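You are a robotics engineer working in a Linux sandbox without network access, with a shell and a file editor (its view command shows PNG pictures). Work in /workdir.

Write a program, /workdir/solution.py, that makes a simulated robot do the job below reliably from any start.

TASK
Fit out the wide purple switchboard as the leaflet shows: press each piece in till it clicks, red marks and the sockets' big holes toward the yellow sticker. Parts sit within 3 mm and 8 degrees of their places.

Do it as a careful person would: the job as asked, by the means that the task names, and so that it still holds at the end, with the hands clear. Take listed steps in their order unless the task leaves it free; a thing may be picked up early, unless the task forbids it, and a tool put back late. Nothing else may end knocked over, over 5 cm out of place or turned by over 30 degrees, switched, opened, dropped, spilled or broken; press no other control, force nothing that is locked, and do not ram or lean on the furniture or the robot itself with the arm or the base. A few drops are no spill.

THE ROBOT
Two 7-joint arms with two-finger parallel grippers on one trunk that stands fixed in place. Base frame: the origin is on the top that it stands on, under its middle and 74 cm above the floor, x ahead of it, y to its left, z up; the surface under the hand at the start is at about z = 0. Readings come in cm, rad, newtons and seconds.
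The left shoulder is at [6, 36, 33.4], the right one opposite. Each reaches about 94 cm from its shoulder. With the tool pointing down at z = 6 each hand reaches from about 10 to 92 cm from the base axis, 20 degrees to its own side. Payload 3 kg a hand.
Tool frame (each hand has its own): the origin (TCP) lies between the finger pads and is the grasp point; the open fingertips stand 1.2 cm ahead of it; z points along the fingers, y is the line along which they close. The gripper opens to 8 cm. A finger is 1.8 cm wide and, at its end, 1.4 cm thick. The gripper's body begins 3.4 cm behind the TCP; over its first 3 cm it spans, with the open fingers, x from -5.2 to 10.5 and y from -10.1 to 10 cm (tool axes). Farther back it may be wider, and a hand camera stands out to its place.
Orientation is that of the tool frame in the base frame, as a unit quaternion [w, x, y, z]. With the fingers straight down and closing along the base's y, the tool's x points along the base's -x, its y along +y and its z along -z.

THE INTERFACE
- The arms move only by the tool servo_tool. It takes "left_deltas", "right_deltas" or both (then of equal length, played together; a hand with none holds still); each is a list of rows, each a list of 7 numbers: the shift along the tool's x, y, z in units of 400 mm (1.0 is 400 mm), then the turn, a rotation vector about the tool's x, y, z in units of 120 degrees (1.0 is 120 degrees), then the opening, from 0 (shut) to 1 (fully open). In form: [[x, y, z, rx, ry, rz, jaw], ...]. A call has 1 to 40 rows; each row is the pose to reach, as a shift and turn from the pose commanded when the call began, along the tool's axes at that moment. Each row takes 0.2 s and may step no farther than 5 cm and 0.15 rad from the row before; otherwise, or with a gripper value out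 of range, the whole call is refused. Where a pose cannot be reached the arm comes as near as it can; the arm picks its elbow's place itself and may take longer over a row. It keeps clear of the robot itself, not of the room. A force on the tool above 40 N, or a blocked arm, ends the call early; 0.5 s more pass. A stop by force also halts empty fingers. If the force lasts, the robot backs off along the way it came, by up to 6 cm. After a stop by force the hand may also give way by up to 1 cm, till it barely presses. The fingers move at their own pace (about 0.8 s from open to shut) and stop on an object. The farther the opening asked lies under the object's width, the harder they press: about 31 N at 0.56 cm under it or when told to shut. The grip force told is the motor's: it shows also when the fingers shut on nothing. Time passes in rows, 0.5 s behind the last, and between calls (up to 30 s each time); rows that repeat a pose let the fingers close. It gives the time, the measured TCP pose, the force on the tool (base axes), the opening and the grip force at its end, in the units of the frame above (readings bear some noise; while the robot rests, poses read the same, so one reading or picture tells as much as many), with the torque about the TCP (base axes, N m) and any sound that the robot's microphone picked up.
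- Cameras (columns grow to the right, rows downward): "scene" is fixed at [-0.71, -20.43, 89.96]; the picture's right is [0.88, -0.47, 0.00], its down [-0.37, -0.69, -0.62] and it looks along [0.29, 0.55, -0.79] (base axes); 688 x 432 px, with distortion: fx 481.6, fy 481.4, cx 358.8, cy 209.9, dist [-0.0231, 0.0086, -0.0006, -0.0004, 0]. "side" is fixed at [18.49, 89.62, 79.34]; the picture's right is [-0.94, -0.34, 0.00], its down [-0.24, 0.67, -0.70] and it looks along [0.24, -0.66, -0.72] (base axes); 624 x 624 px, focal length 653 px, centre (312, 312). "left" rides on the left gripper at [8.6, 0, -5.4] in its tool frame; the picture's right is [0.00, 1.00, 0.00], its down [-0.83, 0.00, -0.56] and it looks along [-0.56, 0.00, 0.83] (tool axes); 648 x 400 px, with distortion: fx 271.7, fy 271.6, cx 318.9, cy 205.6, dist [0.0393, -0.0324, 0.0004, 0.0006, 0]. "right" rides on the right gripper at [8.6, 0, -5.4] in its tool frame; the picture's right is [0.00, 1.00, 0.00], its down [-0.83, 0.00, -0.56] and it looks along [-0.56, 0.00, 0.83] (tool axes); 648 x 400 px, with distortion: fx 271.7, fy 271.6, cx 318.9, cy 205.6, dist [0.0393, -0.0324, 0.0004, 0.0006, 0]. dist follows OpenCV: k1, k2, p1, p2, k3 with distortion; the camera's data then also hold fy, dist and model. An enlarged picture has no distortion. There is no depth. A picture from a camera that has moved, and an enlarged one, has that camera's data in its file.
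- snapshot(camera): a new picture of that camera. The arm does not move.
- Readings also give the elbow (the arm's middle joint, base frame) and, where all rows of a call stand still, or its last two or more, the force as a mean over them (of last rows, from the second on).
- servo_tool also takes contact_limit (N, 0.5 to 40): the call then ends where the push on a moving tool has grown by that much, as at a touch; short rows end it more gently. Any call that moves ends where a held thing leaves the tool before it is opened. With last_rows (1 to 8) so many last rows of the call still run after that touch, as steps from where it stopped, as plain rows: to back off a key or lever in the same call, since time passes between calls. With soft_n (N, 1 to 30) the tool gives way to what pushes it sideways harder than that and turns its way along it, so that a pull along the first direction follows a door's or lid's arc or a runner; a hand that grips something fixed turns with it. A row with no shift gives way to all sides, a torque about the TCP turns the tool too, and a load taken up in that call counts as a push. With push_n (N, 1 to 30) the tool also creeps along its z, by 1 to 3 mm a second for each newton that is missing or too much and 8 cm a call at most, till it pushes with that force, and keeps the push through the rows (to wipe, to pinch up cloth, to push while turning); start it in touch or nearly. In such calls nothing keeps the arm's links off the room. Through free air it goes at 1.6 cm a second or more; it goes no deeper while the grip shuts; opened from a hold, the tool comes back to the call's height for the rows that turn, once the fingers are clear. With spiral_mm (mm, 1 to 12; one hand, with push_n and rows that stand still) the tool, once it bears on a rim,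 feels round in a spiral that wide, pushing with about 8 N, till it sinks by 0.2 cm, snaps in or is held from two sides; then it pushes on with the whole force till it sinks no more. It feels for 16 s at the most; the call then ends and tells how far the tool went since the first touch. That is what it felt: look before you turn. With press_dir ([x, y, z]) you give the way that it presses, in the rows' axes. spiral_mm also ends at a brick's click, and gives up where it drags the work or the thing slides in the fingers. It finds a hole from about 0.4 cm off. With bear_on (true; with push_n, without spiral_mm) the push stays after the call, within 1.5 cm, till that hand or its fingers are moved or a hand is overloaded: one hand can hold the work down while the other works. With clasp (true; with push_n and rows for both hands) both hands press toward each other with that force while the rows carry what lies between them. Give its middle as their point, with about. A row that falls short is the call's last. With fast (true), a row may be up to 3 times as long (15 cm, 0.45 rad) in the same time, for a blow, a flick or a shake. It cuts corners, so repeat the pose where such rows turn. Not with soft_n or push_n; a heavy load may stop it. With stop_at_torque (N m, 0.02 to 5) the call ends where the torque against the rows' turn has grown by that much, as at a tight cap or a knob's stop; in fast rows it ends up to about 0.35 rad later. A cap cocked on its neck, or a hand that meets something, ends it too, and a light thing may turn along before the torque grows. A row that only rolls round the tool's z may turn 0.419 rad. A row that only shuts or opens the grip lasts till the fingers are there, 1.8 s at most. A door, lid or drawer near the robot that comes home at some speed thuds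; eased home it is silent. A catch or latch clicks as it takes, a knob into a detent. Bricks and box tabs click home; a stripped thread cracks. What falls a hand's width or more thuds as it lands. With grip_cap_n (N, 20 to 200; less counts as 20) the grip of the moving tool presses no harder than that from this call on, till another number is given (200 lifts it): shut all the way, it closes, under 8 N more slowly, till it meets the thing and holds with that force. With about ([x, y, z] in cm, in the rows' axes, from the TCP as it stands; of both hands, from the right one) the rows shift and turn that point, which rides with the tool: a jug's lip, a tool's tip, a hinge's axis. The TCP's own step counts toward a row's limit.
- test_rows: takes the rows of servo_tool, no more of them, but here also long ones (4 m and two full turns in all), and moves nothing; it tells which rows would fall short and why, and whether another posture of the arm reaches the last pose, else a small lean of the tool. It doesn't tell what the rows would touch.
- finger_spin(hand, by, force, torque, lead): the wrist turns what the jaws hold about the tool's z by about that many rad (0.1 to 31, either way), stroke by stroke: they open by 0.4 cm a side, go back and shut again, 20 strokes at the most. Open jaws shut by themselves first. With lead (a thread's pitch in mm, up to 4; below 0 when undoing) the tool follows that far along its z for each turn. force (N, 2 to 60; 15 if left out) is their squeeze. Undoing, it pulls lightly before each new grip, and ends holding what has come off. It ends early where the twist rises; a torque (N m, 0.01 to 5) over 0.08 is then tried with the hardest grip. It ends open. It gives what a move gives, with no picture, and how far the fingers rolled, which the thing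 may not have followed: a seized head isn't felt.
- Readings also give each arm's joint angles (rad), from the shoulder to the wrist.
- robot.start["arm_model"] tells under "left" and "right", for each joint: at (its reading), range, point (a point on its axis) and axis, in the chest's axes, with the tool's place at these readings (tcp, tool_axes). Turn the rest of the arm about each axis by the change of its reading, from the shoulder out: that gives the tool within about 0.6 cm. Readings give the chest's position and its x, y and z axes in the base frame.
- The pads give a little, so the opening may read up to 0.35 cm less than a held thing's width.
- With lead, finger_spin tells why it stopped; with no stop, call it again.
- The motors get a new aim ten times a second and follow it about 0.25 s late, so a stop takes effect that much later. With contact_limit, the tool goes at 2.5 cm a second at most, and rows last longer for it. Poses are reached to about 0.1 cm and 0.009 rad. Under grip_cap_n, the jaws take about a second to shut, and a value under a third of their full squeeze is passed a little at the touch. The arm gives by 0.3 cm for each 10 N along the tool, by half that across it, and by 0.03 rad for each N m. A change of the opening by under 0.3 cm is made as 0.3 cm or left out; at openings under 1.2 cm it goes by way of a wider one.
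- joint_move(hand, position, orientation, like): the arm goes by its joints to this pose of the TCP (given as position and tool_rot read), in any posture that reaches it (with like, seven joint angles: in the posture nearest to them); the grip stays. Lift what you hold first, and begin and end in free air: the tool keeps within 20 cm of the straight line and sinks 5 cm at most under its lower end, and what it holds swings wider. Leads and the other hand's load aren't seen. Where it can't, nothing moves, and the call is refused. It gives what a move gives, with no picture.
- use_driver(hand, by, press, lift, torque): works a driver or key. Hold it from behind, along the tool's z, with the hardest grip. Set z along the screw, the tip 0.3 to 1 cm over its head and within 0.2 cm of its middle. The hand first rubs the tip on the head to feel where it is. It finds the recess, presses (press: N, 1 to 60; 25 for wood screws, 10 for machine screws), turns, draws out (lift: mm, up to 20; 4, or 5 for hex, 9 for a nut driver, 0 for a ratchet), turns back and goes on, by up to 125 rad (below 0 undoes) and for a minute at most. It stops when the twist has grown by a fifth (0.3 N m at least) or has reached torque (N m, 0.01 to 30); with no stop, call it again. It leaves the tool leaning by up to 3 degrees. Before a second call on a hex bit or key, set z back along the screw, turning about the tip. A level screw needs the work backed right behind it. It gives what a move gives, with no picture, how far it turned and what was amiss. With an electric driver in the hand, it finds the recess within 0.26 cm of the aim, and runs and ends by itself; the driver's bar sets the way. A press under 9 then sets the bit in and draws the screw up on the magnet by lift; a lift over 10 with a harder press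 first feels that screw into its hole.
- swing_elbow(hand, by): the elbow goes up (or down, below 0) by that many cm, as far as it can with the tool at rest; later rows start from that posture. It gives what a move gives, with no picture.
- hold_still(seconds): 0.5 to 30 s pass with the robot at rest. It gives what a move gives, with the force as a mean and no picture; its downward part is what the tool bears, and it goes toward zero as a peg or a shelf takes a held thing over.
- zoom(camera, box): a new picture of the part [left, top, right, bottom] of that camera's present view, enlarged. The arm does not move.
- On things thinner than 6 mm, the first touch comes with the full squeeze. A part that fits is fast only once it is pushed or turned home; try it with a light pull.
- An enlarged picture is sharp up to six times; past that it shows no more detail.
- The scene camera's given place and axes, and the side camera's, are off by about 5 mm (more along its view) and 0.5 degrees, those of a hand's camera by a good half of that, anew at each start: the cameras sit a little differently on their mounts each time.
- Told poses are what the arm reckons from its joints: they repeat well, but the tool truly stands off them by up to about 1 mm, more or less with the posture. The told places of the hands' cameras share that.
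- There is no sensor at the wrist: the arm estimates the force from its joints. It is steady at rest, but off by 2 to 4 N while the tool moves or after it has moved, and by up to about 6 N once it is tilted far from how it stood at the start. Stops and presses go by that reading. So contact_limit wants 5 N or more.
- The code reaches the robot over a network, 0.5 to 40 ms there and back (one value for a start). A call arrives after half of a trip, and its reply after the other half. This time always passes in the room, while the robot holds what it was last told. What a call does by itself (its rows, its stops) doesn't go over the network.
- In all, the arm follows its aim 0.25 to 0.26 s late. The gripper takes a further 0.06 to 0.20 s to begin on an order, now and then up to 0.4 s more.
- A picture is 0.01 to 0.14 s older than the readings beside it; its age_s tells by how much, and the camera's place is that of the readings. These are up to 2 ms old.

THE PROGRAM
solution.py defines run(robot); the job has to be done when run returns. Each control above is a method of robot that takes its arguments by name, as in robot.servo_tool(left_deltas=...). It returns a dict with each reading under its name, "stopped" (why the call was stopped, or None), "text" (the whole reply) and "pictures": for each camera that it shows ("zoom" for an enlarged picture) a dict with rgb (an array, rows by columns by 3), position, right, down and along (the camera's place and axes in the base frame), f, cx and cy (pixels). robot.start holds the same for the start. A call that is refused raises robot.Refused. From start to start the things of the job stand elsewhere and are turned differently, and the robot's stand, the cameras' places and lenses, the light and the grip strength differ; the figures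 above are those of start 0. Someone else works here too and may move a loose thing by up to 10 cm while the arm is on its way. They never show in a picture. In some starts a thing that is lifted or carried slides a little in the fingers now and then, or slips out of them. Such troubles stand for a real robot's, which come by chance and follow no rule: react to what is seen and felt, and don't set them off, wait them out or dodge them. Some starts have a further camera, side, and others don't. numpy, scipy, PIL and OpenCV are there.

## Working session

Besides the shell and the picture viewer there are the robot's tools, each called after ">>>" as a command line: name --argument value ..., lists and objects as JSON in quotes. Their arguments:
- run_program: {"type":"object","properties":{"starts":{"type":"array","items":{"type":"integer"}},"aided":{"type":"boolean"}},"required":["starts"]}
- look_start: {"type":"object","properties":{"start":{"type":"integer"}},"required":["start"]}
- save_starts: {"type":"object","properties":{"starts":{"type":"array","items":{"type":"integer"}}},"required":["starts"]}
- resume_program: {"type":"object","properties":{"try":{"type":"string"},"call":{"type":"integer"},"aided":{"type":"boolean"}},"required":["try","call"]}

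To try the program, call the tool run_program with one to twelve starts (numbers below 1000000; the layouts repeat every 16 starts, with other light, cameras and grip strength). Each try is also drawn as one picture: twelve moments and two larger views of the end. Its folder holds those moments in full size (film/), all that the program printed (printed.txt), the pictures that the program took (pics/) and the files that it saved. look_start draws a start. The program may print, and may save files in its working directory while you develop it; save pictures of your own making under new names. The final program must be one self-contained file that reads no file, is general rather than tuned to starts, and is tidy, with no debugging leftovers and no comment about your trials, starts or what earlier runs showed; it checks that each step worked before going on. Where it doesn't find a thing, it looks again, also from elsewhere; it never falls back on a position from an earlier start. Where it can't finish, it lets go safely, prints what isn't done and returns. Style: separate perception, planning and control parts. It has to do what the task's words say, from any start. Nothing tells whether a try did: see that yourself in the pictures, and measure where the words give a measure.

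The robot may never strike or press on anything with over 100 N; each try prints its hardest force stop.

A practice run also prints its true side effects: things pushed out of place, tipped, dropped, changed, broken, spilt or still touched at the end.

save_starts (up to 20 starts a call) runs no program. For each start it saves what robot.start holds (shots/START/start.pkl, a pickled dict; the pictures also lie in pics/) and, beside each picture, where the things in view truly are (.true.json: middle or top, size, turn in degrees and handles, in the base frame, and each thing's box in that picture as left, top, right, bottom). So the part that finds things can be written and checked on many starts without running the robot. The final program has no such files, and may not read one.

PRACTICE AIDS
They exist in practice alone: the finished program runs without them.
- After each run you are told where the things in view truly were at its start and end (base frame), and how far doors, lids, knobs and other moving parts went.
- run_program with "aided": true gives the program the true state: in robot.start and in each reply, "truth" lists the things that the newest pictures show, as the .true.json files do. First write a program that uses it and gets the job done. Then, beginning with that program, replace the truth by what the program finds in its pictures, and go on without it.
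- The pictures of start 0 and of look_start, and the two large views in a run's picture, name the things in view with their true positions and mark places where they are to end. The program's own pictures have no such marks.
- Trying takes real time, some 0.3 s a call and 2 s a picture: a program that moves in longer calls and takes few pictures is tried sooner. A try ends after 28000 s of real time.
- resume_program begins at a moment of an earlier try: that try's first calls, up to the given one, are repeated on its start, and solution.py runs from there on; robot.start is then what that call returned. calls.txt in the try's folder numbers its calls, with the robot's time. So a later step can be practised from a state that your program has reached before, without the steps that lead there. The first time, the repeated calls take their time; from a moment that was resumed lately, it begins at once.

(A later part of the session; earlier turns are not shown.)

```bash
cd /workdir; cat src/a_geometry.py src/b_shapes.py
```

```text
"""Fits out the wide purple switchboard in the order of its leaflet.

The file has five parts: geometry, the shapes of the things, perception, planning and control.
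Lengths are in cm, angles in rad, and poses are 4 x 4 matrices in the base frame unless named otherwise.
"""
import contextlib
import functools
import itertools
from dataclasses import dataclass, field, replace

import cv2
import numpy as np
from scipy.ndimage import gaussian_filter1d
from scipy.spatial.distance import cdist
from scipy.spatial.transform import Rotation

# ======================================================================================================
# Geometry
# ======================================================================================================

X, Y, Z = np.eye(3)
DEG = np.pi / 180


def rot(axis, angle):
    """Rotation matrices about coordinate axis 0, 1 or 2; angle may be an array."""
    angle = np.asarray(angle, float)
    i, j = (axis + 1) % 3, (axis + 2) % 3
    matrix = np.zeros(angle.shape + (3, 3))
    matrix[..., axis, axis] = 1
    matrix[..., i, i] = matrix[..., j, j] = np.cos(angle)
    matrix[..., j, i] = np.sin(angle)
    matrix[..., i, j] = -np.sin(angle)
    return matrix


def pose(point=(0, 0, 0), turn=np.eye(3)):
    matrix = np.eye(4)
    matrix[:3, :3], matrix[:3, 3] = turn, point
    return matrix


def level(point, yaw):
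    return pose(point, rot(2, yaw))


def raised(frame, height):
    return pose(Z * height) @ frame


def inverse(frame):
    return pose(-frame[:3, :3].T @ frame[:3, 3], frame[:3, :3].T)


def carry(frame, points):
    return np.asarray(points) @ frame[:3, :3].T + frame[:3, 3]


def unit(vectors):
    return vectors / np.maximum(np.linalg.norm(vectors, axis=-1, keepdims=True), 1e-12)


def rotvec(turn):
    return Rotation.from_matrix(turn).as_rotvec()


def turned(vector):
    return Rotation.from_rotvec(vector).as_matrix()


def yaw_of(frame):
    return np.arctan2(frame[1, 0] - frame[0, 1], frame[0, 0] + frame[1, 1])


def tilt_of(frame):
    return np.arccos(np.clip(frame[2, 2], -1, 1))


def apart(a, b):
    """Distance and angle between two poses."""
    return np.linalg.norm(a[:3, 3] - b[:3, 3]), np.linalg.norm(rotvec(a[:3, :3].T @ b[:3, :3]))


def alike(a, b, distance, angle):
    """Whether two poses are within this distance and angle of each other."""
    return bool(np.all(np.less(apart(a, b), (distance, angle))))


def between(a, b, share):
    """The pose that far along the straight way from a to b."""
    return pose(a[:3, 3] + share * (b[:3, 3] - a[:3, 3]), a[:3, :3] @ turned(share * rotvec(a[:3, :3].T @ b[:3, :3])))


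def lowest(frame, boxes):
    """The least height of the boxes, given as centres and half sizes, that ride on the frame."""
    return (carry(frame, boxes[:, 0])[:, 2] - boxes[:, 1] @ abs(frame[2, :3])).min()


def first(candidates):
    """The first of the candidates that is not None, or None."""
    return next(filter(None, candidates), None)


def span(reach, step):
    """Evenly spaced values from -reach to reach, with zero among them."""
    count = int(round(reach / step))
    return np.arange(-count, count + 1) * step


def grid(*axes):
    return np.stack(np.meshgrid(*axes, indexing="ij"), -1).reshape(-1, len(axes)).astype(float)


def downward(yaw, pitch=0.0):
    """Tool orientation with the fingers down; a positive pitch lifts the hand's camera."""
    return rot(2, yaw) @ rot(1, pitch) @ np.diag([-1.0, 1.0, -1.0])


# ======================================================================================================
# The shapes of the things
# ======================================================================================================

# A tint weighs red, green and blue so that a surface scores higher than what usually lies around it.
PALE = np.array([-0.2, 1.0, -0.1])
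DARK = np.array([-0.3, -0.4, -0.3])
RED = np.array([1.0, -1.0, 0.0])
BLUE = np.array([-1.0, 0.0, 1.0])
PURPLE = np.array([0.3, -1.0, 0.8])
YELLOW = np.array([0.5, 0.5, -1.0])


class Shape:
    """A rigid thing as boxes, which hide and block, and as samples along the edges that a picture shows."""

    def __init__(self):
        self.boxes = np.zeros((0, 2, 3))
        self.edges = np.zeros((0, 19))

    def edge(self, point, along, faces, tint, radius=0.0, printed=False, weight=1.0):
        """One sample: faces are the normals of the two faces that meet there, radius is their rounding."""
        row = np.r_[point, along, faces[0], faces[1], tint, radius, printed, weight, len(self.boxes)]
        self.edges = np.vstack([self.edges, row])

    def line(self, start, end, faces, tint, step=0.25, **kind):
        start, end = np.asarray(start, float), np.asarray(end, float)
        count = max(2, int(np.linalg.norm(end - start) / step))
        for share in (np.arange(count) + 0.5) / count:
            self.edge(start + share * (end - start), unit(end - start), faces, tint, **kind)
        return self

    def solid(self, centre, size):
        self.boxes = np.concatenate([self.boxes, [[centre, np.divide(size, 2)]]])
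        return self

    def add(self, other, shift):
        edges = other.edges.copy()
        edges[:, :3] += shift
        edges[:, -1] += len(self.boxes)
        self.edges = np.vstack([self.edges, edges])
        self.boxes = np.concatenate([self.boxes, other.boxes + [shift, (0, 0, 0)]])
        return self

    def only(self, keep):
        """The same thing with some of its edges."""
        shape = Shape()
        shape.boxes, shape.edges = self.boxes, self.edges[keep]
        return shape

    def box(self, size, bottom, top, tint, radius=0.1, **kind):
        centre = Z * (bottom + top) / 2
        core = np.array([size[0], size[1], top - bottom]) / 2 - radius
        for axis, s, t in itertools.product(range(3), (-1, 1), (-1, 1)):
            along, one, other = np.roll(np.eye(3), -axis, axis=0)
            middle = centre + core * (s * one + t * other)
            if core[axis] > 0.25:
                reach = (core[axis] - 0.05) * along
                self.line(middle - reach, middle + reach, (s * one, t * other), tint, radius=radius, **kind)
        return self.solid(centre, (size[0], size[1], top - bottom))

    def cylinder(self, radius, bottom, top, tint, rounding):
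        rims = [(top - rounding, Z, rounding)] + [(0, -Z, 0)] * (bottom == 0)
        for (height, face, bevel), angle in itertools.product(rims, np.arange(0, 2 * np.pi, 0.18 / radius)):
            out, along = rot(2, angle).T[:2]
            self.edge((radius - bevel) * out + height * Z, along, (out, face), tint, bevel)
        for s, t in itertools.product((-1, 1), (-1, 1)):
            self.line(Z * (bottom + 0.1), Z * (top - 0.25), (s * X, t * Y), tint, step=0.15, radius=radius)
        return self.solid(Z * (bottom + top) / 2, (1.7 * radius, 1.7 * radius, top - bottom))

    def rectangle(self, centre, size, tint, hole=False, **kind):
        """A mark of this tint on a top face, or a hole in a face of this tint."""
        half = np.array([size[0], size[1], 0]) / 2
        for out in (X, Y, -X, -Y):
            along = np.cross(Z, out)
            middle, reach = centre + half * out, 0.85 * half * along
            self.line(middle - reach, middle + reach, (-out if hole else out, Z), tint, printed=not hole, **kind)
        return self

    def bore(self, centre, radius):
        for angle in np.arange(8) * np.pi / 4:
            out, along = rot(2, angle).T[:2]
            self.edge(centre + radius * out, along, (out, Z), DARK, printed=True, weight=0.5)
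        return self


PLATE = 0.35
NARROW, SQUARE = (2.7, 5.8), (5.6, 5.4)


def plated(size, top, body_tint=PALE):
    body = (2.2, 3.6) if size == NARROW else (3.8, 3.8)
    return Shape().box(body, 0, top - PLATE, body_tint).box(size, top - PLATE, top, PALE)


def socket_shape():
    shape = plated(SQUARE, 1.6).bore(np.array([0, 1.14, 1.6]), 0.28)
    for side, (x, y, radius) in itertools.product((-1, 1), ((0.86, -0.33, 0.22), (0.9, -1.18, 0.2), (2.37, 0, 0.18))):
        shape.bore(np.array([side * x, y, 1.6]), radius)
    return shape


def regulator_shape():
    shape = plated(SQUARE, 2.75, DARK).rectangle(np.array([0, 2.09, 2.76]), (0.84, 0.84), RED, step=0.15)
    return shape.cylinder(0.3, 2.75, 3.95, YELLOW, 0.1)


def holder_shape():
    return plated(NARROW, 1.7).rectangle(Z * 1.7, (1.27, 2.67), PALE, hole=True)


def switch_shape():
    shape = plated(NARROW, 1.7).bore(np.array([0, 2.4, 1.7]), 0.195).bore(np.array([0, -2.4, 1.7]), 0.195)
    notched = (shape.edges[:, 2] < 0.2) & (abs(shape.edges[:, 4]) > 0.5) & (abs(abs(shape.edges[:, 1]) - 0.85) < 0.5)
    shape.edges = shape.edges[~notched]
    shape.rectangle(np.array([0, 1.04, 2.1]), (1.22, 0.46), RED, step=0.15)
    return shape.solid(Z * 1.9, (1.55, 2.7, 0.4))


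def neon_shape():
    return plated(NARROW, 1.7).box((1.9, 3.8), 1.7, 2.2, RED, 0.2)


def knob_shape():
    shape = Shape().cylinder(1.3, 0, 1.8, DARK, 0.15)
    return shape.rectangle(np.array([0, 0.66, 1.81]), (0.4, 1.16), RED, step=0.1)


def fuse_shape():
    return Shape().box((1.2, 2.6), 0, 1.3, YELLOW, 0.05, weight=0.5).box((1.8, 3.6), 1.3, 2.7, BLUE, 0.2)


@dataclass(eq=False)
class Kind:
    """A kind of part. Its frame has the origin under its middle and y toward its mark."""
    name: str
    shape: Shape
    size: tuple        # of the face that the fingers hold
    top: float         # height of that face
    sink: float        # how far the part goes into its place
    marked: bool       # whether it has a right way round
    straddle: float    # opening of the fingers that press it home
    crown: float       # height of what they press on
    grip: float        # height of the point that is held
    spots: dict        # points on its top, by their colour, that tell its kind and which way it lies

    def body(self):
        """Its shape without the marks, which are less exact than the outline."""
        return self.shape.only((self.shape.edges[:, 16] == 0) | (self is KNOB))

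    def contour(self):
        """Every other sample of its outline, for searching. The glossy knob may show lighter than the ground."""
        shape = self.silhouette if self is KNOB else self.shape
        return shape.only(np.flatnonzero(shape.edges[:, 16] == 0)[::2])

    def silhouette(self):
        """The body as it shows against any background."""
        shape = self.body.only(np.arange(len(self.body.edges)))
        shape.edges[:, 12:15] *= shape.edges[:, 16:17]
        return shape

    def corners(self):
        """Points round the upper and lower faces of its boxes."""
        rim = grid((-1, 0, 1), (-1, 0, 1), (-1, 1))
        return np.concatenate([centre + rim * half for centre, half in self.shape.boxes])

    @property
    def foot(self):
        """Size and height of where the fingers hold it from behind."""
        centre, half = self.shape.boxes[0]
        return (self.size if self is KNOB else tuple(2 * half[:2])), min(2 * centre[2] - 1.1, 1.0)

    @property
    def toppling(self):
        """The tilt beyond which it may fall over when it is let go."""
        return 0.65 * np.arctan(min(self.foot[0]) / (1.25 * self.top))

    @property
    def turned_over(self):
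        """The pose in which its outline is much the same, but upside down."""
        return pose(Z * (self.top if self is KNOB else 2 * self.top - PLATE), rot(1, np.pi))

    def turns(self):
        """The turns under which its outline stays the same but its marks do not."""
        count = (12 if self is KNOB else 4 if self.size == SQUARE else 2) if self.marked else 1
        return [level((0, 0, 0), 2 * np.pi * i / count) for i in range(count)]

    def bounds(self, frame, margin=0.0):
        x, y = np.divide(self.size, 2) + margin
        return carry(frame, grid((-x, x), (-y, y), (0, self.crown)))


SOCKET = Kind("socket", socket_shape(), SQUARE, 1.6, 1.25, True, 1.6, 1.6, 1.35, {
    "dark": grid([0], [1.14], [1.6]).tolist() + grid((-0.88, 0.88), (-0.33, -1.18), [1.6]).tolist(),
    "pale": grid((-1.7, 1.7), (-1.9, 1.9), [1.6]).tolist() + grid([0], (-1.14, 0, 2.09), [1.6]).tolist()})
REGULATOR = Kind("regulator", regulator_shape(), SQUARE, 2.75, 2.4, True, 2.0, 2.75, 2.15, {
    "red": [(0, 2.09, 2.76)], "pale": grid((-2.2, 2.2), (-2.1, 2.1), [2.75])})
PLATE_ENDS = grid((-0.75, 0.75), (-2.45, 2.45), [1.7]).tolist()
HOLDER = Kind("fuse holder", holder_shape(), NARROW, 1.7, 1.35, False, 2.6, 1.7, 1.52, {
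    "dark": grid([0], (-0.5, 0, 0.5), [1.7]), "pale": PLATE_ENDS})
SWITCH = Kind("switch", switch_shape(), NARROW, 1.7, 1.35, True, 3.4, 1.7, 1.52, {
    "red": grid((-0.3, 0.3), [1.04], [2.1]), "pale": PLATE_ENDS + grid([0], (-0.9, 0), [2.1]).tolist()})
BLANK = Kind("blank", plated(NARROW, 1.7), NARROW, 1.7, 1.35, False, 1.6, 1.7, 1.52, {
    "pale": PLATE_ENDS + grid([0], span(2.4, 0.1), [1.7]).tolist() + grid(span(1, 0.1), [0], [1.7]).tolist()})
NEON = Kind("neon indicator", neon_shape(), NARROW, 1.7, 1.35, False, 0, 2.2, 1.52, {
    "red": grid(span(0.9, 0.1), [0], [2.15]), "pale": grid((-0.75, 0.75), (-2.6, 2.6), [1.7])})
KNOB = Kind("knob", knob_shape(), (2.6, 2.6), 1.8, 1.18, True, 0, 1.8, 1.25, {
    "red": grid([0], (0.45, 0.9), [1.81]), "grey": grid((-0.7, 0.7), (-0.4, 0.5), [1.8]).tolist() + [(0, -0.7, 1.8)]})
FUSE = Kind("fuse", fuse_shape(), (1.8, 3.6), 2.7, 1.3, False, 0, 2.7, 2.0, {
    "blue": grid((-0.4, 0.4), (-1.2, 0, 1.2), [2.7])})
KINDS = (SOCKET, REGULATOR, HOLDER, SWITCH, BLANK, NEON, KNOB, FUSE)
KNOB_BORE = Shape().bore(np.zeros(3), 0.33)

# The board's frame has its origin in the middle of its top and y toward the sticker.
BOARD_SIZE = (28.0, 16.0, 5.0)
STICKER = np.array([0, 7.07, 0.0])


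@dataclass(eq=False)
class Place:
    """Where a part belongs: the middle of its underside, in the board's frame."""
    kind: Kind
    point: tuple
    on: Kind = None    # the part that takes it, if not the board itself

    def targets(self):
        return [level(self.point, yaw) for yaw in ((0,) if self.kind.marked else (0, np.pi))]


LEAFLET_STEPS = [
    [Place(SOCKET, (-5.1, 3, -1.25)), Place(SOCKET, (1.8, 3, -1.25))],
    [Place(REGULATOR, (9.1, 3, -2.4)), Place(HOLDER, (-10.8, 3, -1.35))],
    [Place(SWITCH, (3.6 * i, -4, -1.35)) for i in range(-2, 3)],
    [Place(BLANK, (10.8, -4, -1.35)), Place(NEON, (-10.8, -4, -1.35))],
    [Place(KNOB, (9.1, 3, 0.37), REGULATOR), Place(FUSE, (-10.8, 3, -0.95), HOLDER)],
]
PLACES = [place for step in LEAFLET_STEPS for place in step]


def board_shape():
    shape = Shape().rectangle(STICKER, (6.02, 1.12), YELLOW, step=0.4)
    for place in PLACES:
        if place.on is None:
            size = (2.27, 3.67) if place.kind.size == NARROW else (3.87, 3.87)
            shape.rectangle(np.array([place.point[0], place.point[1], 0]), size, -PURPLE, step=0.3)
    for out in (X, Y, -X, -Y):
        half, along = np.divide(BOARD_SIZE, 2), np.cross(Z, out)
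        shape.line(half * out - (half - 1) * along, half * out + (half - 1) * along, (out, Z), PURPLE, step=0.6)
    return shape.solid(-Z * BOARD_SIZE[2] / 2, BOARD_SIZE)


BOARD = board_shape()


@functools.cache
def assembly(places):
    """The board with these places filled."""
    shape = Shape().add(BOARD, (0, 0, 0))
    for place in places:
        part = place.kind.shape
        shape.add(part.only(abs(part.edges[:, 2] - place.kind.top) < 0.11), place.point)
    return shape


# The leaflet leans back; its frame has the origin in the middle of its foot line and y up the sheet.
LEAFLET_SIZE, LEAFLET_SLOPE, LEAFLET_DEPTH = (42.0, 30.6), 60 * DEG, 19.3
LEAFLET = Shape().rectangle(Y * LEAFLET_SIZE[1] / 2, LEAFLET_SIZE, PALE, step=0.8)
LEAFLET.solid((0, LEAFLET_SIZE[1] / 2, -10), (*LEAFLET_SIZE, 20))

# The hand, in the tool's frame.
TIP, FULL_OPENING, CAMERA_SLANT = 1.3, 8.0, 34.23 * DEG
PAD_HALF, PAD_BACK, PAD_FRONT = 0.837, -0.508, 1.055
CAMERA = pose((8.62, 0, -5.42), rot(1, -CAMERA_SLANT) @ rot(2, np.pi / 2))


def pad_shape(opening):
    """Those edges of the fingers' black pads that the hand's camera sees."""
    shape, half, back, front = Shape(), PAD_HALF, PAD_BACK, PAD_FRONT
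    for side in (-1, 1):
        seam, heel, near, far = side * (opening / 2 + np.array([0.973, 0.827, 0.25, 0.65]))
        shape.line((half, seam, -0.4), (half, seam, 0.7), (side * Y, X), DARK, step=0.06, printed=True)
        shape.line((-0.7, heel, back), (0.7, heel, back), (side * Y, -Z), DARK, step=0.1, printed=True)
        shape.line((half, near, front), (half, far, front), (Z, X), DARK, step=0.04, printed=True)
        shape.line((-half, near, back), (-half, far, back), (-X, -Z), DARK, step=0.04, printed=True)
    return shape


def finger_boxes(opening):
    """Each finger as three boxes that grow thicker toward the hand."""
    rows = [(0.35, 1.8, 0.2, 1.5, 1.9), (-1.05, 2.0, 0.8, 1.95, 0.9), (-2.45, 2.1, 0.9, 2.5, 1.9)]
    return np.array([[(0, side * (opening + inner + outer) / 2, z), (width / 2, (outer - inner) / 2, length / 2)]
                     for side in (-1, 1) for z, width, inner, outer, length in rows])


HAND_BOXES = (Shape().solid((0, 0, -5), (4.2, 20.4, 3.2)).solid((0, 0, -8.6), (6.4, 20.8, 4.4))
              .solid((8.8, 0, -6.9), (3.6, 3.4, 4.4)).solid((5, 0, -9.5), (8, 3.6, 3))
              .solid((-3.9, 0, -5.9), (2.7, 3.4, 4.2)).boxes)


def hand_boxes(opening):
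    return np.concatenate([HAND_BOXES, finger_boxes(opening)])


# The arm stretched upward from its shoulder: the three spans between its joints, and balls that cover its links
# (link, x, y, z, radius). Link 0 is the foot. Round the foot and the wrist the robot keeps more room than they take.
UPPER_ARM, FOREARM, WRIST = np.array([[8.25, 0, 31.6], [-8.25, 0, 38.4], [-8.8, 0, 20.7]])
ARM_BALLS = np.array([
    (0, 0, 0, -30, 7.8), (0, 0, 0, -23.4, 8.9), (0, -8, 0, -29, 8.5),
    (1, 0, -8, 0, 5.8), (1, 0, -3, 0, 5.8), (1, 0, -2, -7, 5.8), (1, 0, 0, -12, 5.8), (1, 0, 0, -17, 5.8),
    (2, 0, 3, 0, 5.8), (2, 0, 8, 0, 5.8), (2, 0, 2, 7, 5.8), (2, 0, 0, 12, 5.8), (2, 0, 0, 17, 5.8),
    (3, 0, 0, 21.6, 5.8), (3, 2, 1, 26, 5.5), (3, 8.2, 6, 31.6, 6.3), (3, 8.2, 2, 31.6, 6.3),
    (4, 8.2, -2, 31.6, 6.3), (4, 8.2, -6, 31.6, 6.3), (4, 0, 0, 41.1, 5.8), (4, 2, -1, 37, 5.5),
    (5, 0, 0, 47, 5.8), (5, 0, 4.5, 52, 5), (5, 0, 8, 57, 3.7), (5, 0, 9, 62, 3.7),
    (5, 0, 5, 70, 5.6), (5, 0, 8, 70, 5.2),
    (6, 0, 0, 70, 8), (6, -8.8, 0, 66, 5.2), (6, -8.8, 0, 71, 5), (7, -8.8, 0, 77, 4.8)])
FOOT = Shape().solid((-3, 0, -21), (20, 14, 25)).boxes

# What the arms keep clear of round the work: the top, the camera's mast, the sides of the cell and its far corner.
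FIXTURES = (Shape().solid((0, 0, -10), (400, 400, 20)).solid((0, 0, 2), (9, 9, 4)).solid((0, 0, 6), (5, 5, 6))
            .solid((-2.5, 0, 9.7), (19, 5.5, 2)).solid((-4.5, 0, 25), (11, 5, 30)).solid((-12, 0, 70), (16, 5, 60))
            .solid((-15, -10, 92), (36, 28, 10)).solid((0, -110, 50), (400, 100, 200))
            .solid((0, 145, 50), (400, 100, 200)).solid((-80, 0, 50), (100, 400, 200))
            .solid((96, 130, 14), (100, 100, 28)).boxes)
```

>>> run_program --starts '[84,85,86,87,88,89,90,91,93,95,96,97]'

```text
start 84: the program ran to its end; ended at 888 s after 460 calls; force stops 0; side effects: none; picture: runs/046_start84/film.png
truly, at the start (base frame, cm): wide purple switchboard middle [31.5, 9.5, 2.5], turned -90.0 degrees; clip-in switch middle [3.2, 23.2, 1.1], turned -168.0 degrees; clip-in switch middle [50.0, 36.6, 1.1], turned -64.0 degrees; clip-in switch middle [42.7, 24.4, 1.1], turned -173.0 degrees; clip-in switch middle [10.0, 17.3, 1.1], turned -171.0 degrees; clip-in switch middle [24.7, 34.3, 1.1], turned -142.0 degrees; clip-in blank middle [33.3, 33.2, 0.9], turned -75.0 degrees; neon indicator middle [44.9, -20.4, 1.1], turned -105.0 degrees; clip-in socket middle [14.3, -14.1, 0.8], turned 138.0 degrees; clip-in socket middle [27.4, -11.5, 0.8], turned -15.0 degrees; fan regulator middle [40.4, -10.0, 2.0], turned -105.0 degrees; fuse holder middle [30.5, -20.0, 0.9], turned 53.0 degrees; regulator knob middle [14.7, 7.0, 0.9], turned 34.0 degrees; blue fuse middle [20.2, 1.9, 1.4], turned 31.0 degrees; switchboard leaflet middle [56.9, 9.5, 13.3], turned -90.0 degrees; long side middle [45.0, 51.0, 2.0], turned -2.0 degrees
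truly, at the end (base frame, cm): wide purple switchboard middle [31.9, 9.4, 2.5], turned -90.0 degrees; clip-in switch middle [27.8, 2.2, 4.7], turned -90.0 degrees; clip-in switch middle [27.9, 9.4, 4.7], turned -90.0 degrees; clip-in switch middle [27.9, 16.6, 4.7], turned -90.0 degrees; clip-in switch middle [27.9, 13.0, 4.7], turned -90.0 degrees; clip-in switch middle [27.8, 5.8, 4.7], turned -90.0 degrees; clip-in blank middle [27.8, -1.4, 4.5], turned -90.0 degrees; neon indicator middle [27.9, 20.2, 4.7], turned 90.0 degrees; clip-in socket middle [34.9, 7.5, 4.6], turned -90.0 degrees; clip-in socket middle [34.9, 14.4, 4.6], turned -90.0 degrees; fan regulator middle [34.8, 0.2, 4.6], turned -90.0 degrees; fuse holder middle [34.9, 20.1, 4.5], turned -90.0 degrees; regulator knob middle [34.8, 0.2, 6.3], turned -92.0 degrees; blue fuse middle [34.9, 20.1, 5.4], turned 90.0 degrees
Setback: the fingers did not close on the switch.
All parts are fitted.

start 85: the program ran to its end; ended at 671 s after 365 calls; force stops 0; side effects: none; picture: runs/046_start85/film.png
truly, at the start (base frame, cm): wide purple switchboard middle [36.5, 19.5, 2.5], turned -90.0 degrees; clip-in switch middle [23.7, 12.0, 1.1], turned -16.0 degrees; clip-in switch middle [29.9, 41.2, 1.1], turned 113.0 degrees; clip-in switch middle [38.1, 38.2, 1.1], turned 85.0 degrees; clip-in switch middle [44.6, 46.5, 1.1], turned 21.0 degrees; clip-in switch middle [22.2, 43.9, 1.1], turned 47.0 degrees; clip-in blank middle [37.8, 44.7, 0.9], turned 153.0 degrees; neon indicator middle [39.3, 1.2, 1.1], turned -66.0 degrees; clip-in socket middle [28.0, -9.0, 0.8], turned 71.0 degrees; clip-in socket middle [15.4, -0.7, 0.8], turned -59.0 degrees; fan regulator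 middle [27.5, 0.8, 2.0], turned -86.0 degrees; fuse holder middle [39.7, -8.7, 0.9], turned -80.0 degrees; regulator knob middle [16.9, 12.1, 0.9], turned 99.0 degrees; blue fuse middle [15.4, 27.3, 1.4], turned -33.0 degrees; switchboard leaflet middle [60.1, 19.4, 13.3], turned -87.0 degrees; long side middle [50.0, 61.0, 2.0], turned -2.0 degrees
truly, at the end (base frame, cm): wide purple switchboard middle [36.7, 19.4, 2.5], turned -90.0 degrees; clip-in switch middle [32.6, 26.6, 4.7], turned -89.0 degrees; clip-in switch middle [32.7, 23.0, 4.7], turned -89.0 degrees; clip-in switch middle [32.7, 15.8, 4.7], turned -90.0 degrees; clip-in switch middle [32.7, 19.4, 4.7], turned -89.0 degrees; clip-in switch middle [32.8, 12.2, 4.7], turned -89.0 degrees; clip-in blank middle [32.8, 8.6, 4.5], turned 90.0 degrees; neon indicator middle [32.6, 30.2, 4.7], turned -89.0 degrees; clip-in socket middle [39.7, 17.6, 4.6], turned -90.0 degrees; clip-in socket middle [39.7, 24.5, 4.6], turned -90.0 degrees; fan regulator middle [39.8, 10.3, 4.6], turned -89.0 degrees; fuse holder middle [39.6, 30.2, 4.5], turned -89.0 degrees; regulator knob middle [39.8, 10.3, 6.3], turned -90.0 degrees; blue fuse middle [39.6, 30.3, 5.4], turned -89.0 degrees
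All parts are fitted.

start 86: the program ran to its end; ended at 844 s after 429 calls; force stops 2, the hardest at 40 N; side effects: none; picture: runs/046_start86/film.png
truly, at the start (base frame, cm): wide purple switchboard middle [37.7, 24.7, 2.5], turned -91.0 degrees; clip-in switch middle [16.2, 46.5, 1.1], turned -107.0 degrees; clip-in switch middle [42.2, 45.7, 1.1], turned 106.0 degrees; clip-in switch middle [10.5, 22.4, 1.1], turned -152.0 degrees; clip-in switch middle [59.8, 52.1, 1.1], turned -142.0 degrees; clip-in switch middle [20.8, 54.0, 1.1], turned 19.0 degrees; clip-in blank middle [21.0, 30.3, 0.9], turned -112.0 degrees; neon indicator middle [11.1, 4.6, 1.1], turned 130.0 degrees; clip-in socket middle [26.5, 4.8, 0.8], turned 8.0 degrees; clip-in socket middle [41.6, 5.2, 0.8], turned -96.0 degrees; fan regulator middle [43.9, -3.3, 2.0], turned 77.0 degrees; fuse holder middle [32.4, -3.4, 0.9], turned 14.0 degrees; regulator knob middle [16.6, 19.5, 0.9], turned -110.0 degrees; blue fuse middle [22.4, 17.8, 1.4], turned 35.0 degrees; switchboard leaflet middle [61.9, 24.5, 13.3], turned -90.0 degrees; yellow lamp dome middle [44.0, -15.0, 2.9], turned -90.0 degrees
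truly, at the end (base frame, cm): wide purple switchboard middle [38.3, 25.2, 2.5], turned -91.0 degrees; clip-in switch middle [34.2, 21.7, 4.7], turned -91.0 degrees; clip-in switch middle [34.3, 28.9, 4.7], turned -91.0 degrees; clip-in switch middle [34.4, 32.5, 4.7], turned -91.0 degrees; clip-in switch middle [34.1, 18.1, 4.7], turned -91.0 degrees; clip-in switch middle [34.3, 25.3, 4.7], turned -92.0 degrees; clip-in blank middle [34.1, 14.5, 4.5], turned -91.0 degrees; neon indicator middle [34.5, 36.1, 4.7], turned 90.0 degrees; clip-in socket middle [41.2, 23.4, 4.6], turned -91.0 degrees; clip-in socket middle [41.4, 30.3, 4.6], turned -91.0 degrees; fan regulator middle [41.1, 16.1, 4.6], turned -91.0 degrees; fuse holder middle [41.5, 36.0, 4.5], turned -91.0 degrees; regulator knob middle [41.1, 16.1, 6.3], turned -90.0 degrees; blue fuse middle [41.5, 36.0, 5.4], turned 89.0 degrees
All parts are fitted.

start 87: the program ran to its end; ended at 712 s after 380 calls; force stops 1, the hardest at 40 N; side effects: none; picture: runs/046_start87/film.png
truly, at the start (base frame, cm): wide purple switchboard middle [34.7, 13.4, 2.5], turned -91.0 degrees; clip-in switch middle [28.3, 32.9, 1.1], turned 170.0 degrees; clip-in switch middle [19.8, 12.9, 1.1], turned -98.0 degrees; clip-in switch middle [42.1, 32.5, 1.1], turned -167.0 degrees; clip-in switch middle [21.9, 27.8, 1.1], turned -177.0 degrees; clip-in switch middle [25.1, 42.0, 1.1], turned -85.0 degrees; clip-in blank middle [41.4, 39.7, 0.9], turned 85.0 degrees; neon indicator middle [20.3, -1.1, 1.1], turned 133.0 degrees; clip-in socket middle [17.8, -10.1, 0.8], turned -53.0 degrees; clip-in socket middle [33.9, -11.4, 0.8], turned -86.0 degrees; fan regulator middle [52.0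, -17.6, 2.0], turned -51.0 degrees; fuse holder middle [44.3, -5.1, 0.9], turned 106.0 degrees; regulator knob middle [14.2, -18.6, 0.9], turned -123.0 degrees; blue fuse middle [47.3, 19.2, 1.4], turned 154.0 degrees; switchboard leaflet middle [61.9, 14.5, 13.3], turned -90.0 degrees; long side middle [50.0, 56.0, 2.0], turned -2.0 degrees
truly, at the end (base frame, cm): wide purple switchboard middle [34.8, 13.4, 2.5], turned -91.0 degrees; clip-in switch middle [30.8, 13.5, 4.7], turned -91.0 degrees; clip-in switch middle [30.9, 20.7, 4.7], turned -91.0 degrees; clip-in switch middle [30.7, 9.9, 4.7], turned -91.0 degrees; clip-in switch middle [30.8, 17.1, 4.7], turned -90.0 degrees; clip-in switch middle [30.7, 6.3, 4.7], turned -91.0 degrees; clip-in blank middle [30.7, 2.7, 4.5], turned 89.0 degrees; neon indicator middle [30.9, 24.3, 4.7], turned 89.0 degrees; clip-in socket middle [37.8, 11.6, 4.6], turned -91.0 degrees; clip-in socket middle [37.8, 18.5, 4.6], turned -91.0 degrees; fan regulator middle [37.7, 4.3, 4.6], turned -91.0 degrees; fuse holder middle [37.9, 24.2, 4.5], turned 89.0 degrees; regulator knob middle [37.7, 4.3, 6.3], turned -90.0 degrees; blue fuse middle [37.9, 24.2, 5.4], turned 89.0 degrees
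All parts are fitted.

start 88: the program ran to its end; ended at 680 s after 364 calls; force stops 0; side effects: none; picture: runs/046_start88/film.png
truly, at the start (base frame, cm): wide purple switchboard middle [35.4, 13.0, 2.5], turned -90.0 degrees; clip-in switch middle [29.1, 34.3, 1.1], turned -6.0 degrees; clip-in switch middle [21.2, 39.1, 1.1], turned -166.0 degrees; clip-in switch middle [56.7, 41.6, 1.1], turned -43.0 degrees; clip-in switch middle [13.1, 15.7, 1.1], turned -172.0 degrees; clip-in switch middle [24.3, 30.9, 1.1], turned -179.0 degrees; clip-in blank middle [41.5, 32.5, 0.9], turned -84.0 degrees; neon indicator middle [45.3, -5.5, 1.1], turned 120.0 degrees; clip-in socket middle [39.2, -16.7, 0.8], turned -1.0 degrees; clip-in socket middle [18.1, -1.0, 0.8], turned 159.0 degrees; fan regulator middle [54.8, -14.2, 2.0], turned -149.0 degrees; fuse holder middle [32.7, -7.2, 0.9], turned 77.0 degrees; regulator knob middle [23.7, 20.7, 0.9], turned -46.0 degrees; blue fuse middle [31.6, -17.6, 1.4], turned 31.0 degrees; switchboard leaflet middle [61.9, 14.5, 13.3], turned -90.0 degrees; long side middle [50.0, 56.0, 2.0], turned -2.0 degrees
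truly, at the end (base frame, cm): wide purple switchboard middle [36.1, 13.0, 2.5], turned -89.0 degrees; clip-in switch middle [32.0, 20.1, 4.7], turned -90.0 degrees; clip-in switch middle [32.2, 5.7, 4.7], turned -89.0 degrees; clip-in switch middle [32.1, 9.3, 4.7], turned -90.0 degrees; clip-in switch middle [32.1, 12.9, 4.7], turned -89.0 degrees; clip-in switch middle [32.1, 16.5, 4.7], turned -89.0 degrees; clip-in blank middle [32.2, 2.1, 4.5], turned -89.0 degrees; neon indicator middle [32.0, 23.7, 4.7], turned 91.0 degrees; clip-in socket middle [39.1, 11.2, 4.6], turned -89.0 degrees; clip-in socket middle [39.0, 18.1, 4.6], turned -89.0 degrees; fan regulator middle [39.2, 3.9, 4.6], turned -89.0 degrees; fuse holder middle [39.0, 23.8, 4.5], turned 91.0 degrees; regulator knob middle [39.2, 3.9, 6.3], turned -88.0 degrees; blue fuse middle [39.0, 23.8, 5.4], turned -89.0 degrees
All parts are fitted.

start 89: the program ran to its end; ended at 670 s after 353 calls; force stops 0; side effects: none; picture: runs/046_start89/film.png
truly, at the start (base frame, cm): wide purple switchboard middle [40.8, 10.9, 2.5], turned -88.0 degrees; clip-in switch middle [17.6, 26.3, 1.1], turned 170.0 degrees; clip-in switch middle [25.2, -1.2, 1.1], turned 5.0 degrees; clip-in switch middle [49.4, 32.2, 1.1], turned 2.0 degrees; clip-in switch middle [28.1, 29.4, 1.1], turned 78.0 degrees; clip-in switch middle [23.1, 16.0, 1.1], turned 164.0 degrees; clip-in blank middle [28.3, 36.5, 0.9], turned -77.0 degrees; neon indicator middle [6.7, -7.4, 1.1], turned 33.0 degrees; clip-in socket middle [28.2, -19.3, 0.8], turned -169.0 degrees; clip-in socket middle [38.0, -8.3, 0.8], turned -90.0 degrees; fan regulator middle [45.7, -10.7, 2.0], turned -99.0 degrees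; fuse holder middle [17.8, 3.9, 0.9], turned -22.0 degrees; regulator knob middle [37.2, -22.5, 0.9], turned 89.0 degrees; blue fuse middle [24.2, -8.9, 1.4], turned -55.0 degrees; switchboard leaflet middle [61.2, 6.1, 13.3], turned -90.0 degrees; long side middle [50.0, 51.0, 2.0], turned -2.0 degrees
truly, at the end (base frame, cm): wide purple switchboard middle [41.1, 11.0, 2.5], turned -88.0 degrees; clip-in switch middle [37.3, 3.6, 4.7], turned -88.0 degrees; clip-in switch middle [37.1, 10.8, 4.7], turned -88.0 degrees; clip-in switch middle [37.2, 7.2, 4.7], turned -89.0 degrees; clip-in switch middle [37.0, 14.4, 4.7], turned -88.0 degrees; clip-in switch middle [36.9, 18.0, 4.7], turned -88.0 degrees; clip-in blank middle [37.4, 0.0, 4.5], turned 91.0 degrees; neon indicator middle [36.8, 21.6, 4.7], turned -88.0 degrees; clip-in socket middle [44.0, 16.1, 4.6], turned -88.0 degrees; clip-in socket middle [44.2, 9.2, 4.6], turned -88.0 degrees; fan regulator middle [44.4, 1.9, 4.6], turned -89.0 degrees; fuse holder middle [43.8, 21.8, 4.5], turned -88.0 degrees; regulator knob middle [44.4, 1.9, 6.3], turned -88.0 degrees; blue fuse middle [43.9, 21.8, 5.4], turned -88.0 degrees
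All parts are fitted.

start 90: the program ran to its end; ended at 908 s after 410 calls; force stops 1, the hardest at 40 N; side effects: none; picture: runs/046_start90/film.png
truly, at the start (base frame, cm): wide purple switchboard middle [36.5, 24.5, 2.5], turned -90.0 degrees; clip-in switch middle [17.3, 47.7, 1.1], turned -108.0 degrees; clip-in switch middle [32.2, 45.6, 1.1], turned 110.0 degrees; clip-in switch middle [39.9, 44.5, 1.1], turned -6.0 degrees; clip-in switch middle [19.6, 29.2, 1.1], turned 52.0 degrees; clip-in switch middle [38.4, 52.1, 1.1], turned -92.0 degrees; clip-in blank middle [47.8, 50.6, 0.9], turned -30.0 degrees; neon indicator middle [15.5, -10.5, 1.1], turned 16.0 degrees; clip-in socket middle [29.1, -7.3, 0.8], turned 172.0 degrees; clip-in socket middle [29.2, 4.6, 0.8], turned 39.0 degrees; fan regulator middle [46.1, 4.1, 2.0], turned 43.0 degrees; fuse holder middle [15.7, 7.4, 0.9], turned 47.0 degrees; regulator knob middle [37.3, 2.1, 0.9], turned -6.0 degrees; blue fuse middle [19.0, -1.2, 1.4], turned -109.0 degrees; switchboard leaflet middle [61.9, 24.5, 13.3], turned -90.0 degrees; yellow lamp dome middle [44.0, -15.0, 2.9], turned -90.0 degrees
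truly, at the end (base frame, cm): wide purple switchboard middle [37.3, 24.9, 2.5], turned -89.0 degrees; clip-in switch middle [33.4, 17.6, 4.7], turned -89.0 degrees; clip-in switch middle [33.3, 24.8, 4.7], turned -89.0 degrees; clip-in switch middle [33.3, 28.4, 4.7], turned -89.0 degrees; clip-in switch middle [33.2, 32.0, 4.7], turned -90.0 degrees; clip-in switch middle [33.4, 21.2, 4.7], turned -89.0 degrees; clip-in blank middle [33.5, 14.0, 4.5], turned -89.0 degrees; neon indicator middle [33.2, 35.6, 4.7], turned 91.0 degrees; clip-in socket middle [40.3, 23.1, 4.6], turned -89.0 degrees; clip-in socket middle [40.2, 30.0, 4.6], turned -89.0 degrees; fan regulator middle [40.4, 15.8, 4.6], turned -89.0 degrees; fuse holder middle [40.2, 35.7, 4.5], turned -89.0 degrees; regulator knob middle [40.4, 15.8, 6.3], turned -89.0 degrees; blue fuse middle [40.2, 35.7, 5.4], turned -89.0 degrees
All parts are fitted.

start 91: the program ran to its end; ended at 615 s after 347 calls; force stops 0; side effects: none; picture: runs/046_start91/film.png
truly, at the start (base frame, cm): wide purple switchboard middle [37.8, 7.7, 2.5], turned -95.0 degrees; clip-in switch middle [25.0, 1.8, 1.1], turned -164.0 degrees; clip-in switch middle [23.3, 33.3, 1.1], turned -173.0 degrees; clip-in switch middle [22.9, 12.1, 1.1], turned 124.0 degrees; clip-in switch middle [21.7, 21.7, 1.1], turned 167.0 degrees; clip-in switch middle [41.5, 30.2, 1.1], turned -147.0 degrees; clip-in blank middle [43.9, 40.6, 0.9], turned 120.0 degrees; neon indicator middle [9.5, 4.7, 1.1], turned -171.0 degrees; clip-in socket middle [26.0, -13.6, 0.8], turned 52.0 degrees; clip-in socket middle [14.4, -15.2, 0.8], turned 29.0 degrees; fan regulator middle [43.6, -12.0, 2.0], turned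 72.0 degrees; fuse holder middle [41.8, -22.6, 0.9], turned 79.0 degrees; regulator knob middle [36.0, -14.6, 0.9], turned 66.0 degrees; blue fuse middle [11.8, 21.7, 1.4], turned -76.0 degrees; long side middle [50.0, 51.0, 2.0], turned -2.0 degrees; switchboard leaflet middle [61.4, 11.5, 13.3], turned -92.0 degrees
truly, at the end (base frame, cm): wide purple switchboard middle [38.7, 7.8, 2.5], turned -96.0 degrees; clip-in switch middle [34.8, 8.2, 4.7], turned -96.0 degrees; clip-in switch middle [34.4, 4.7, 4.7], turned -95.0 degrees; clip-in switch middle [34.0, 1.1, 4.7], turned -96.0 degrees; clip-in switch middle [35.1, 11.8, 4.7], turned -96.0 degrees; clip-in switch middle [35.5, 15.4, 4.7], turned -96.0 degrees; clip-in blank middle [33.7, -2.5, 4.5], turned -96.0 degrees; neon indicator middle [35.9, 19.0, 4.7], turned -96.0 degrees; clip-in socket middle [42.2, 12.6, 4.6], turned -96.0 degrees; clip-in socket middle [41.5, 5.7, 4.6], turned -96.0 degrees; fan regulator middle [40.8, -1.5, 4.6], turned -96.0 degrees; fuse holder middle [42.8, 18.3, 4.5], turned -96.0 degrees; regulator knob middle [40.8, -1.5, 6.3], turned -97.0 degrees; blue fuse middle [42.9, 18.3, 5.4], turned -96.0 degrees
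All parts are fitted.

start 93: the program ran to its end; ended at 959 s after 483 calls; force stops 2, the hardest at 40 N; side effects: none; picture: runs/046_start93/film.png
truly, at the start (base frame, cm): wide purple switchboard middle [30.4, 10.4, 2.5], turned -88.0 degrees; clip-in switch middle [30.6, 32.3, 1.1], turned -70.0 degrees; clip-in switch middle [14.3, 8.5, 1.1], turned -105.0 degrees; clip-in switch middle [12.6, 15.8, 1.1], turned 0.0 degrees; clip-in switch middle [39.7, 33.3, 1.1], turned -30.0 degrees; clip-in switch middle [19.8, 38.0, 1.1], turned 49.0 degrees; clip-in blank middle [12.2, 24.9, 0.9], turned -20.0 degrees; neon indicator middle [39.3, -21.1, 1.1], turned 166.0 degrees; clip-in socket middle [14.7, -23.5, 0.8], turned 138.0 degrees; clip-in socket middle [11.6, -0.6, 0.8], turned 120.0 degrees; fan regulator middle [50.3, -13.8, 2.0], turned 7.0 degrees; fuse holder middle [4.7, -13.2, 0.9], turned 60.0 degrees; regulator knob middle [26.5, -13.7, 0.9], turned -115.0 degrees; blue fuse middle [19.4, -11.4, 1.4], turned -144.0 degrees; long side middle [45.0, 51.0, 2.0], turned -2.0 degrees; switchboard leaflet middle [54.9, 14.6, 13.3], turned -86.0 degrees
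truly, at the end (base frame, cm): wide purple switchboard middle [30.8, 10.3, 2.5], turned -88.0 degrees; clip-in switch middle [26.5, 17.3, 4.7], turned -88.0 degrees; clip-in switch middle [26.6, 13.7, 4.7], turned -88.0 degrees; clip-in switch middle [26.9, 6.5, 4.7], turned -88.0 degrees; clip-in switch middle [26.8, 10.1, 4.7], turned -87.0 degrees; clip-in switch middle [27.1, 2.9, 4.7], turned -88.0 degrees; clip-in blank middle [27.3, -0.7, 4.5], turned -88.0 degrees; neon indicator middle [26.3, 20.9, 4.7], turned 92.0 degrees; clip-in socket middle [33.9, 8.6, 4.6], turned -87.0 degrees; clip-in socket middle [33.6, 15.5, 4.6], turned -88.0 degrees; fan regulator middle [34.2, 1.3, 4.6], turned -88.0 degrees; fuse holder middle [33.3, 21.2, 4.5], turned 92.0 degrees; regulator knob middle [34.2, 1.3, 6.3], turned -88.0 degrees; blue fuse middle [33.3, 21.2, 5.4], turned -88.0 degrees
Setback: the blank has to be taken in another way.
Setback: the spot for the part is not bare.
All parts are fitted.

start 95: the program ran to its end; ended at 777 s after 397 calls; force stops 0; side effects: none; picture: runs/046_start95/film.png
truly, at the start (base frame, cm): wide purple switchboard middle [36.5, 14.5, 2.5], turned -90.0 degrees; clip-in switch middle [13.7, 22.7, 1.1], turned 64.0 degrees; clip-in switch middle [31.8, 38.3, 1.1], turned -63.0 degrees; clip-in switch middle [53.9, 41.0, 1.1], turned -169.0 degrees; clip-in switch middle [47.7, 7.8, 1.1], turned -175.0 degrees; clip-in switch middle [23.8, 38.4, 1.1], turned -86.0 degrees; clip-in blank middle [43.2, 39.4, 0.9], turned -64.0 degrees; neon indicator middle [12.9, -11.0, 1.1], turned -153.0 degrees; clip-in socket middle [17.4, -0.4, 0.8], turned -101.0 degrees; clip-in socket middle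 [35.9, -6.1, 0.8], turned 130.0 degrees; fan regulator middle [45.6, -6.2, 2.0], turned -97.0 degrees; fuse holder middle [42.6, -19.0, 0.9], turned 106.0 degrees; regulator knob middle [20.2, -8.7, 0.9], turned -119.0 degrees; blue fuse middle [24.4, 10.5, 1.4], turned 69.0 degrees; switchboard leaflet middle [61.2, 14.9, 13.3], turned -91.0 degrees; long side middle [50.0, 56.0, 2.0], turned -2.0 degrees
truly, at the end (base frame, cm): wide purple switchboard middle [36.8, 14.6, 2.5], turned -90.0 degrees; clip-in switch middle [32.8, 14.6, 4.7], turned -90.0 degrees; clip-in switch middle [32.8, 21.8, 4.7], turned -90.0 degrees; clip-in switch middle [32.8, 7.4, 4.7], turned -90.0 degrees; clip-in switch middle [32.8, 18.2, 4.7], turned -90.0 degrees; clip-in switch middle [32.8, 11.0, 4.7], turned -89.0 degrees; clip-in blank middle [32.8, 3.8, 4.5], turned -90.0 degrees; neon indicator middle [32.8, 25.4, 4.7], turned -90.0 degrees; clip-in socket middle [39.8, 19.7, 4.6], turned -90.0 degrees; clip-in socket middle [39.8, 12.8, 4.6], turned -90.0 degrees; fan regulator middle [39.8, 5.5, 4.6], turned -90.0 degrees; fuse holder middle [39.8, 25.4, 4.5], turned 91.0 degrees; regulator knob middle [39.8, 5.5, 6.3], turned -90.0 degrees; blue fuse middle [39.8, 25.4, 5.4], turned 90.0 degrees
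Setback: the switch has to be taken in another way.
All parts are fitted.

start 96: the program ran to its end; ended at 809 s after 424 calls; force stops 5, the hardest at 40 N; side effects: none; picture: runs/046_start96/film.png
truly, at the start (base frame, cm): wide purple switchboard middle [37.7, 25.7, 2.5], turned -93.0 degrees; clip-in switch middle [21.5, 39.4, 1.1], turned 59.0 degrees; clip-in switch middle [47.3, 49.3, 1.1], turned -97.0 degrees; clip-in switch middle [23.5, 32.2, 1.1], turned 116.0 degrees; clip-in switch middle [15.0, 25.2, 1.1], turned -74.0 degrees; clip-in switch middle [34.8, 48.4, 1.1], turned -159.0 degrees; clip-in blank middle [59.0, 53.4, 0.9], turned -113.0 degrees; neon indicator middle [21.4, 17.1, 1.1], turned 142.0 degrees; clip-in socket middle [25.5, 2.1, 0.8], turned 50.0 degrees; clip-in socket middle [36.7, 4.8, 0.8], turned 32.0 degrees; fan regulator middle [10.4, 9.7, 2.0], turned 147.0 degrees; fuse holder middle [45.2, -4.4, 0.9], turned 110.0 degrees; regulator knob middle [21.8, 25.5, 0.9], turned -139.0 degrees; blue fuse middle [23.3, 11.0, 1.4], turned -75.0 degrees; switchboard leaflet middle [61.9, 24.5, 13.3], turned -90.0 degrees; yellow lamp dome middle [44.0, -15.0, 2.9], turned -90.0 degrees
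truly, at the end (base frame, cm): wide purple switchboard middle [38.3, 25.9, 2.5], turned -94.0 degrees; clip-in switch middle [34.3, 26.2, 4.7], turned -94.0 degrees; clip-in switch middle [33.8, 19.0, 4.7], turned -94.0 degrees; clip-in switch middle [34.6, 29.8, 4.7], turned -94.0 degrees; clip-in switch middle [34.8, 33.4, 4.7], turned -94.0 degrees; clip-in switch middle [34.1, 22.6, 4.7], turned -94.0 degrees; clip-in blank middle [33.6, 15.4, 4.5], turned -94.0 degrees; neon indicator middle [35.1, 37.0, 4.7], turned 86.0 degrees; clip-in socket middle [41.7, 30.8, 4.6], turned -94.0 degrees; clip-in socket middle [41.2, 23.9, 4.6], turned -94.0 degrees; fan regulator middle [40.7, 16.6, 4.6], turned -94.0 degrees; fuse holder middle [42.0, 36.5, 4.5], turned 87.0 degrees; regulator knob middle [40.7, 16.6, 6.3], turned -94.0 degrees; blue fuse middle [42.1, 36.5, 5.4], turned -93.0 degrees
Setback: the switch has to be taken in another way.
All parts are fitted.

start 97: the program ran to its end; ended at 652 s after 365 calls; force stops 2, the hardest at 40 N; side effects: none; picture: runs/046_start97/film.png
truly, at the start (base frame, cm): wide purple switchboard middle [33.3, 8.8, 2.5], turned -86.0 degrees; clip-in switch middle [18.8, 10.2, 1.1], turned 53.0 degrees; clip-in switch middle [28.7, 35.7, 1.1], turned -10.0 degrees; clip-in switch middle [36.5, 30.3, 1.1], turned -104.0 degrees; clip-in switch middle [38.2, 39.4, 1.1], turned -50.0 degrees; clip-in switch middle [16.5, 18.2, 1.1], turned 76.0 degrees; clip-in blank middle [55.1, 32.8, 0.9], turned -150.0 degrees; neon indicator middle [17.4, 2.0, 1.1], turned 52.0 degrees; clip-in socket middle [22.2, -11.8, 0.8], turned -69.0 degrees; clip-in socket middle [30.3, -12.0, 0.8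], turned -87.0 degrees; fan regulator middle [39.7, -12.2, 2.0], turned -164.0 degrees; fuse holder middle [41.2, -22.2, 0.9], turned 45.0 degrees; regulator knob middle [16.7, 24.1, 0.9], turned 169.0 degrees; blue fuse middle [7.6, 11.1, 1.4], turned -140.0 degrees; switchboard leaflet middle [54.9, 6.3, 13.3], turned -89.0 degrees; long side middle [45.0, 51.0, 2.0], turned -2.0 degrees
truly, at the end (base frame, cm): wide purple switchboard middle [33.4, 8.9, 2.5], turned -86.0 degrees; clip-in switch middle [29.4, 8.6, 4.7], turned -86.0 degrees; clip-in switch middle [29.1, 12.2, 4.7], turned -85.0 degrees; clip-in switch middle [28.8, 15.7, 4.7], turned -86.0 degrees; clip-in switch middle [29.7, 5.0, 4.7], turned -86.0 degrees; clip-in switch middle [29.9, 1.4, 4.7], turned -85.0 degrees; clip-in blank middle [30.2, -2.2, 4.5], turned 94.0 degrees; neon indicator middle [28.6, 19.3, 4.7], turned 95.0 degrees; clip-in socket middle [36.0, 14.2, 4.6], turned -86.0 degrees; clip-in socket middle [36.5, 7.3, 4.6], turned -86.0 degrees; fan regulator middle [37.1, 0.0, 4.6], turned -86.0 degrees; fuse holder middle [35.5, 19.9, 4.5], turned 95.0 degrees; regulator knob middle [37.1, 0.0, 6.3], turned -86.0 degrees; blue fuse middle [35.5, 19.9, 5.4], turned 95.0 degrees
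All parts are fitted.
```

```bash
cd /workdir; cp solution.py dev/final_v4.py; rm -rf dev/src_v4; cp -r src dev/src_v4; ls runs/046_start84 runs/046_start84/film | head -40; ls runs/046_start84/pics | wc -l; ls dev | tr '\n' ' '
```

```text
runs/046_start84:
calls.txt
film
film.png
pics
printed.txt
solution.py

runs/046_start84/film:
00_0s.png
01_68s.png
02_124s.png
03_150s.png
04_186s.png
05_235s.png
06_299s.png
07_401s.png
08_512s.png
09_602s.png
10_748s.png
11_888s.png
236
base.py c76.py c76b.py cal.py dd.py e1.py e2.py e3.py ed.py final_v1.py final_v2.py final_v4.py g1.py g2.py g3.py g4.py g5.py geo1.py hold1.py hold2.pkl hold2.py j1.py j2.py j3.py j4.py j5.py j6.py j7.py k1.py k2.py k3.py kb.py kin.py kn.py lf.png lf.py lf2.py lf3.py lf4.py lf5.py lf6.py lf7.py lf_cands.pkl lib.py mk.sh mont.py mount0.pkl mount1.pkl mv1.py mv1_0.pkl mv1_0.txt mv1_1.pkl mv1_1.txt mv2.py mv3.py mv4.py mv5.py ob.py ob2.py ob3.py ob4.py pa.py pa2.py plan16.sh rp.py rp2.py rs.sh s1.py sa.py sel.sh sg.py smoke.py src_v2 src_v3 src_v4 st.py t1.py t10.py t11.py t12.py t13.py t14.py t15.py t16.py t17.py t18.py t19.py t2.py t20.py t21.py t22.py t23.py t24.py t25.py t26.py t27.py t28.py t29.py t3.py t4.py t5.py t6.py t7.py t8.py t9.py truth.py x_clear.py x_debug.py x_drop.py x_drop2.py x_slide.py x_slide2.py x_survey.py xbase.py 
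```

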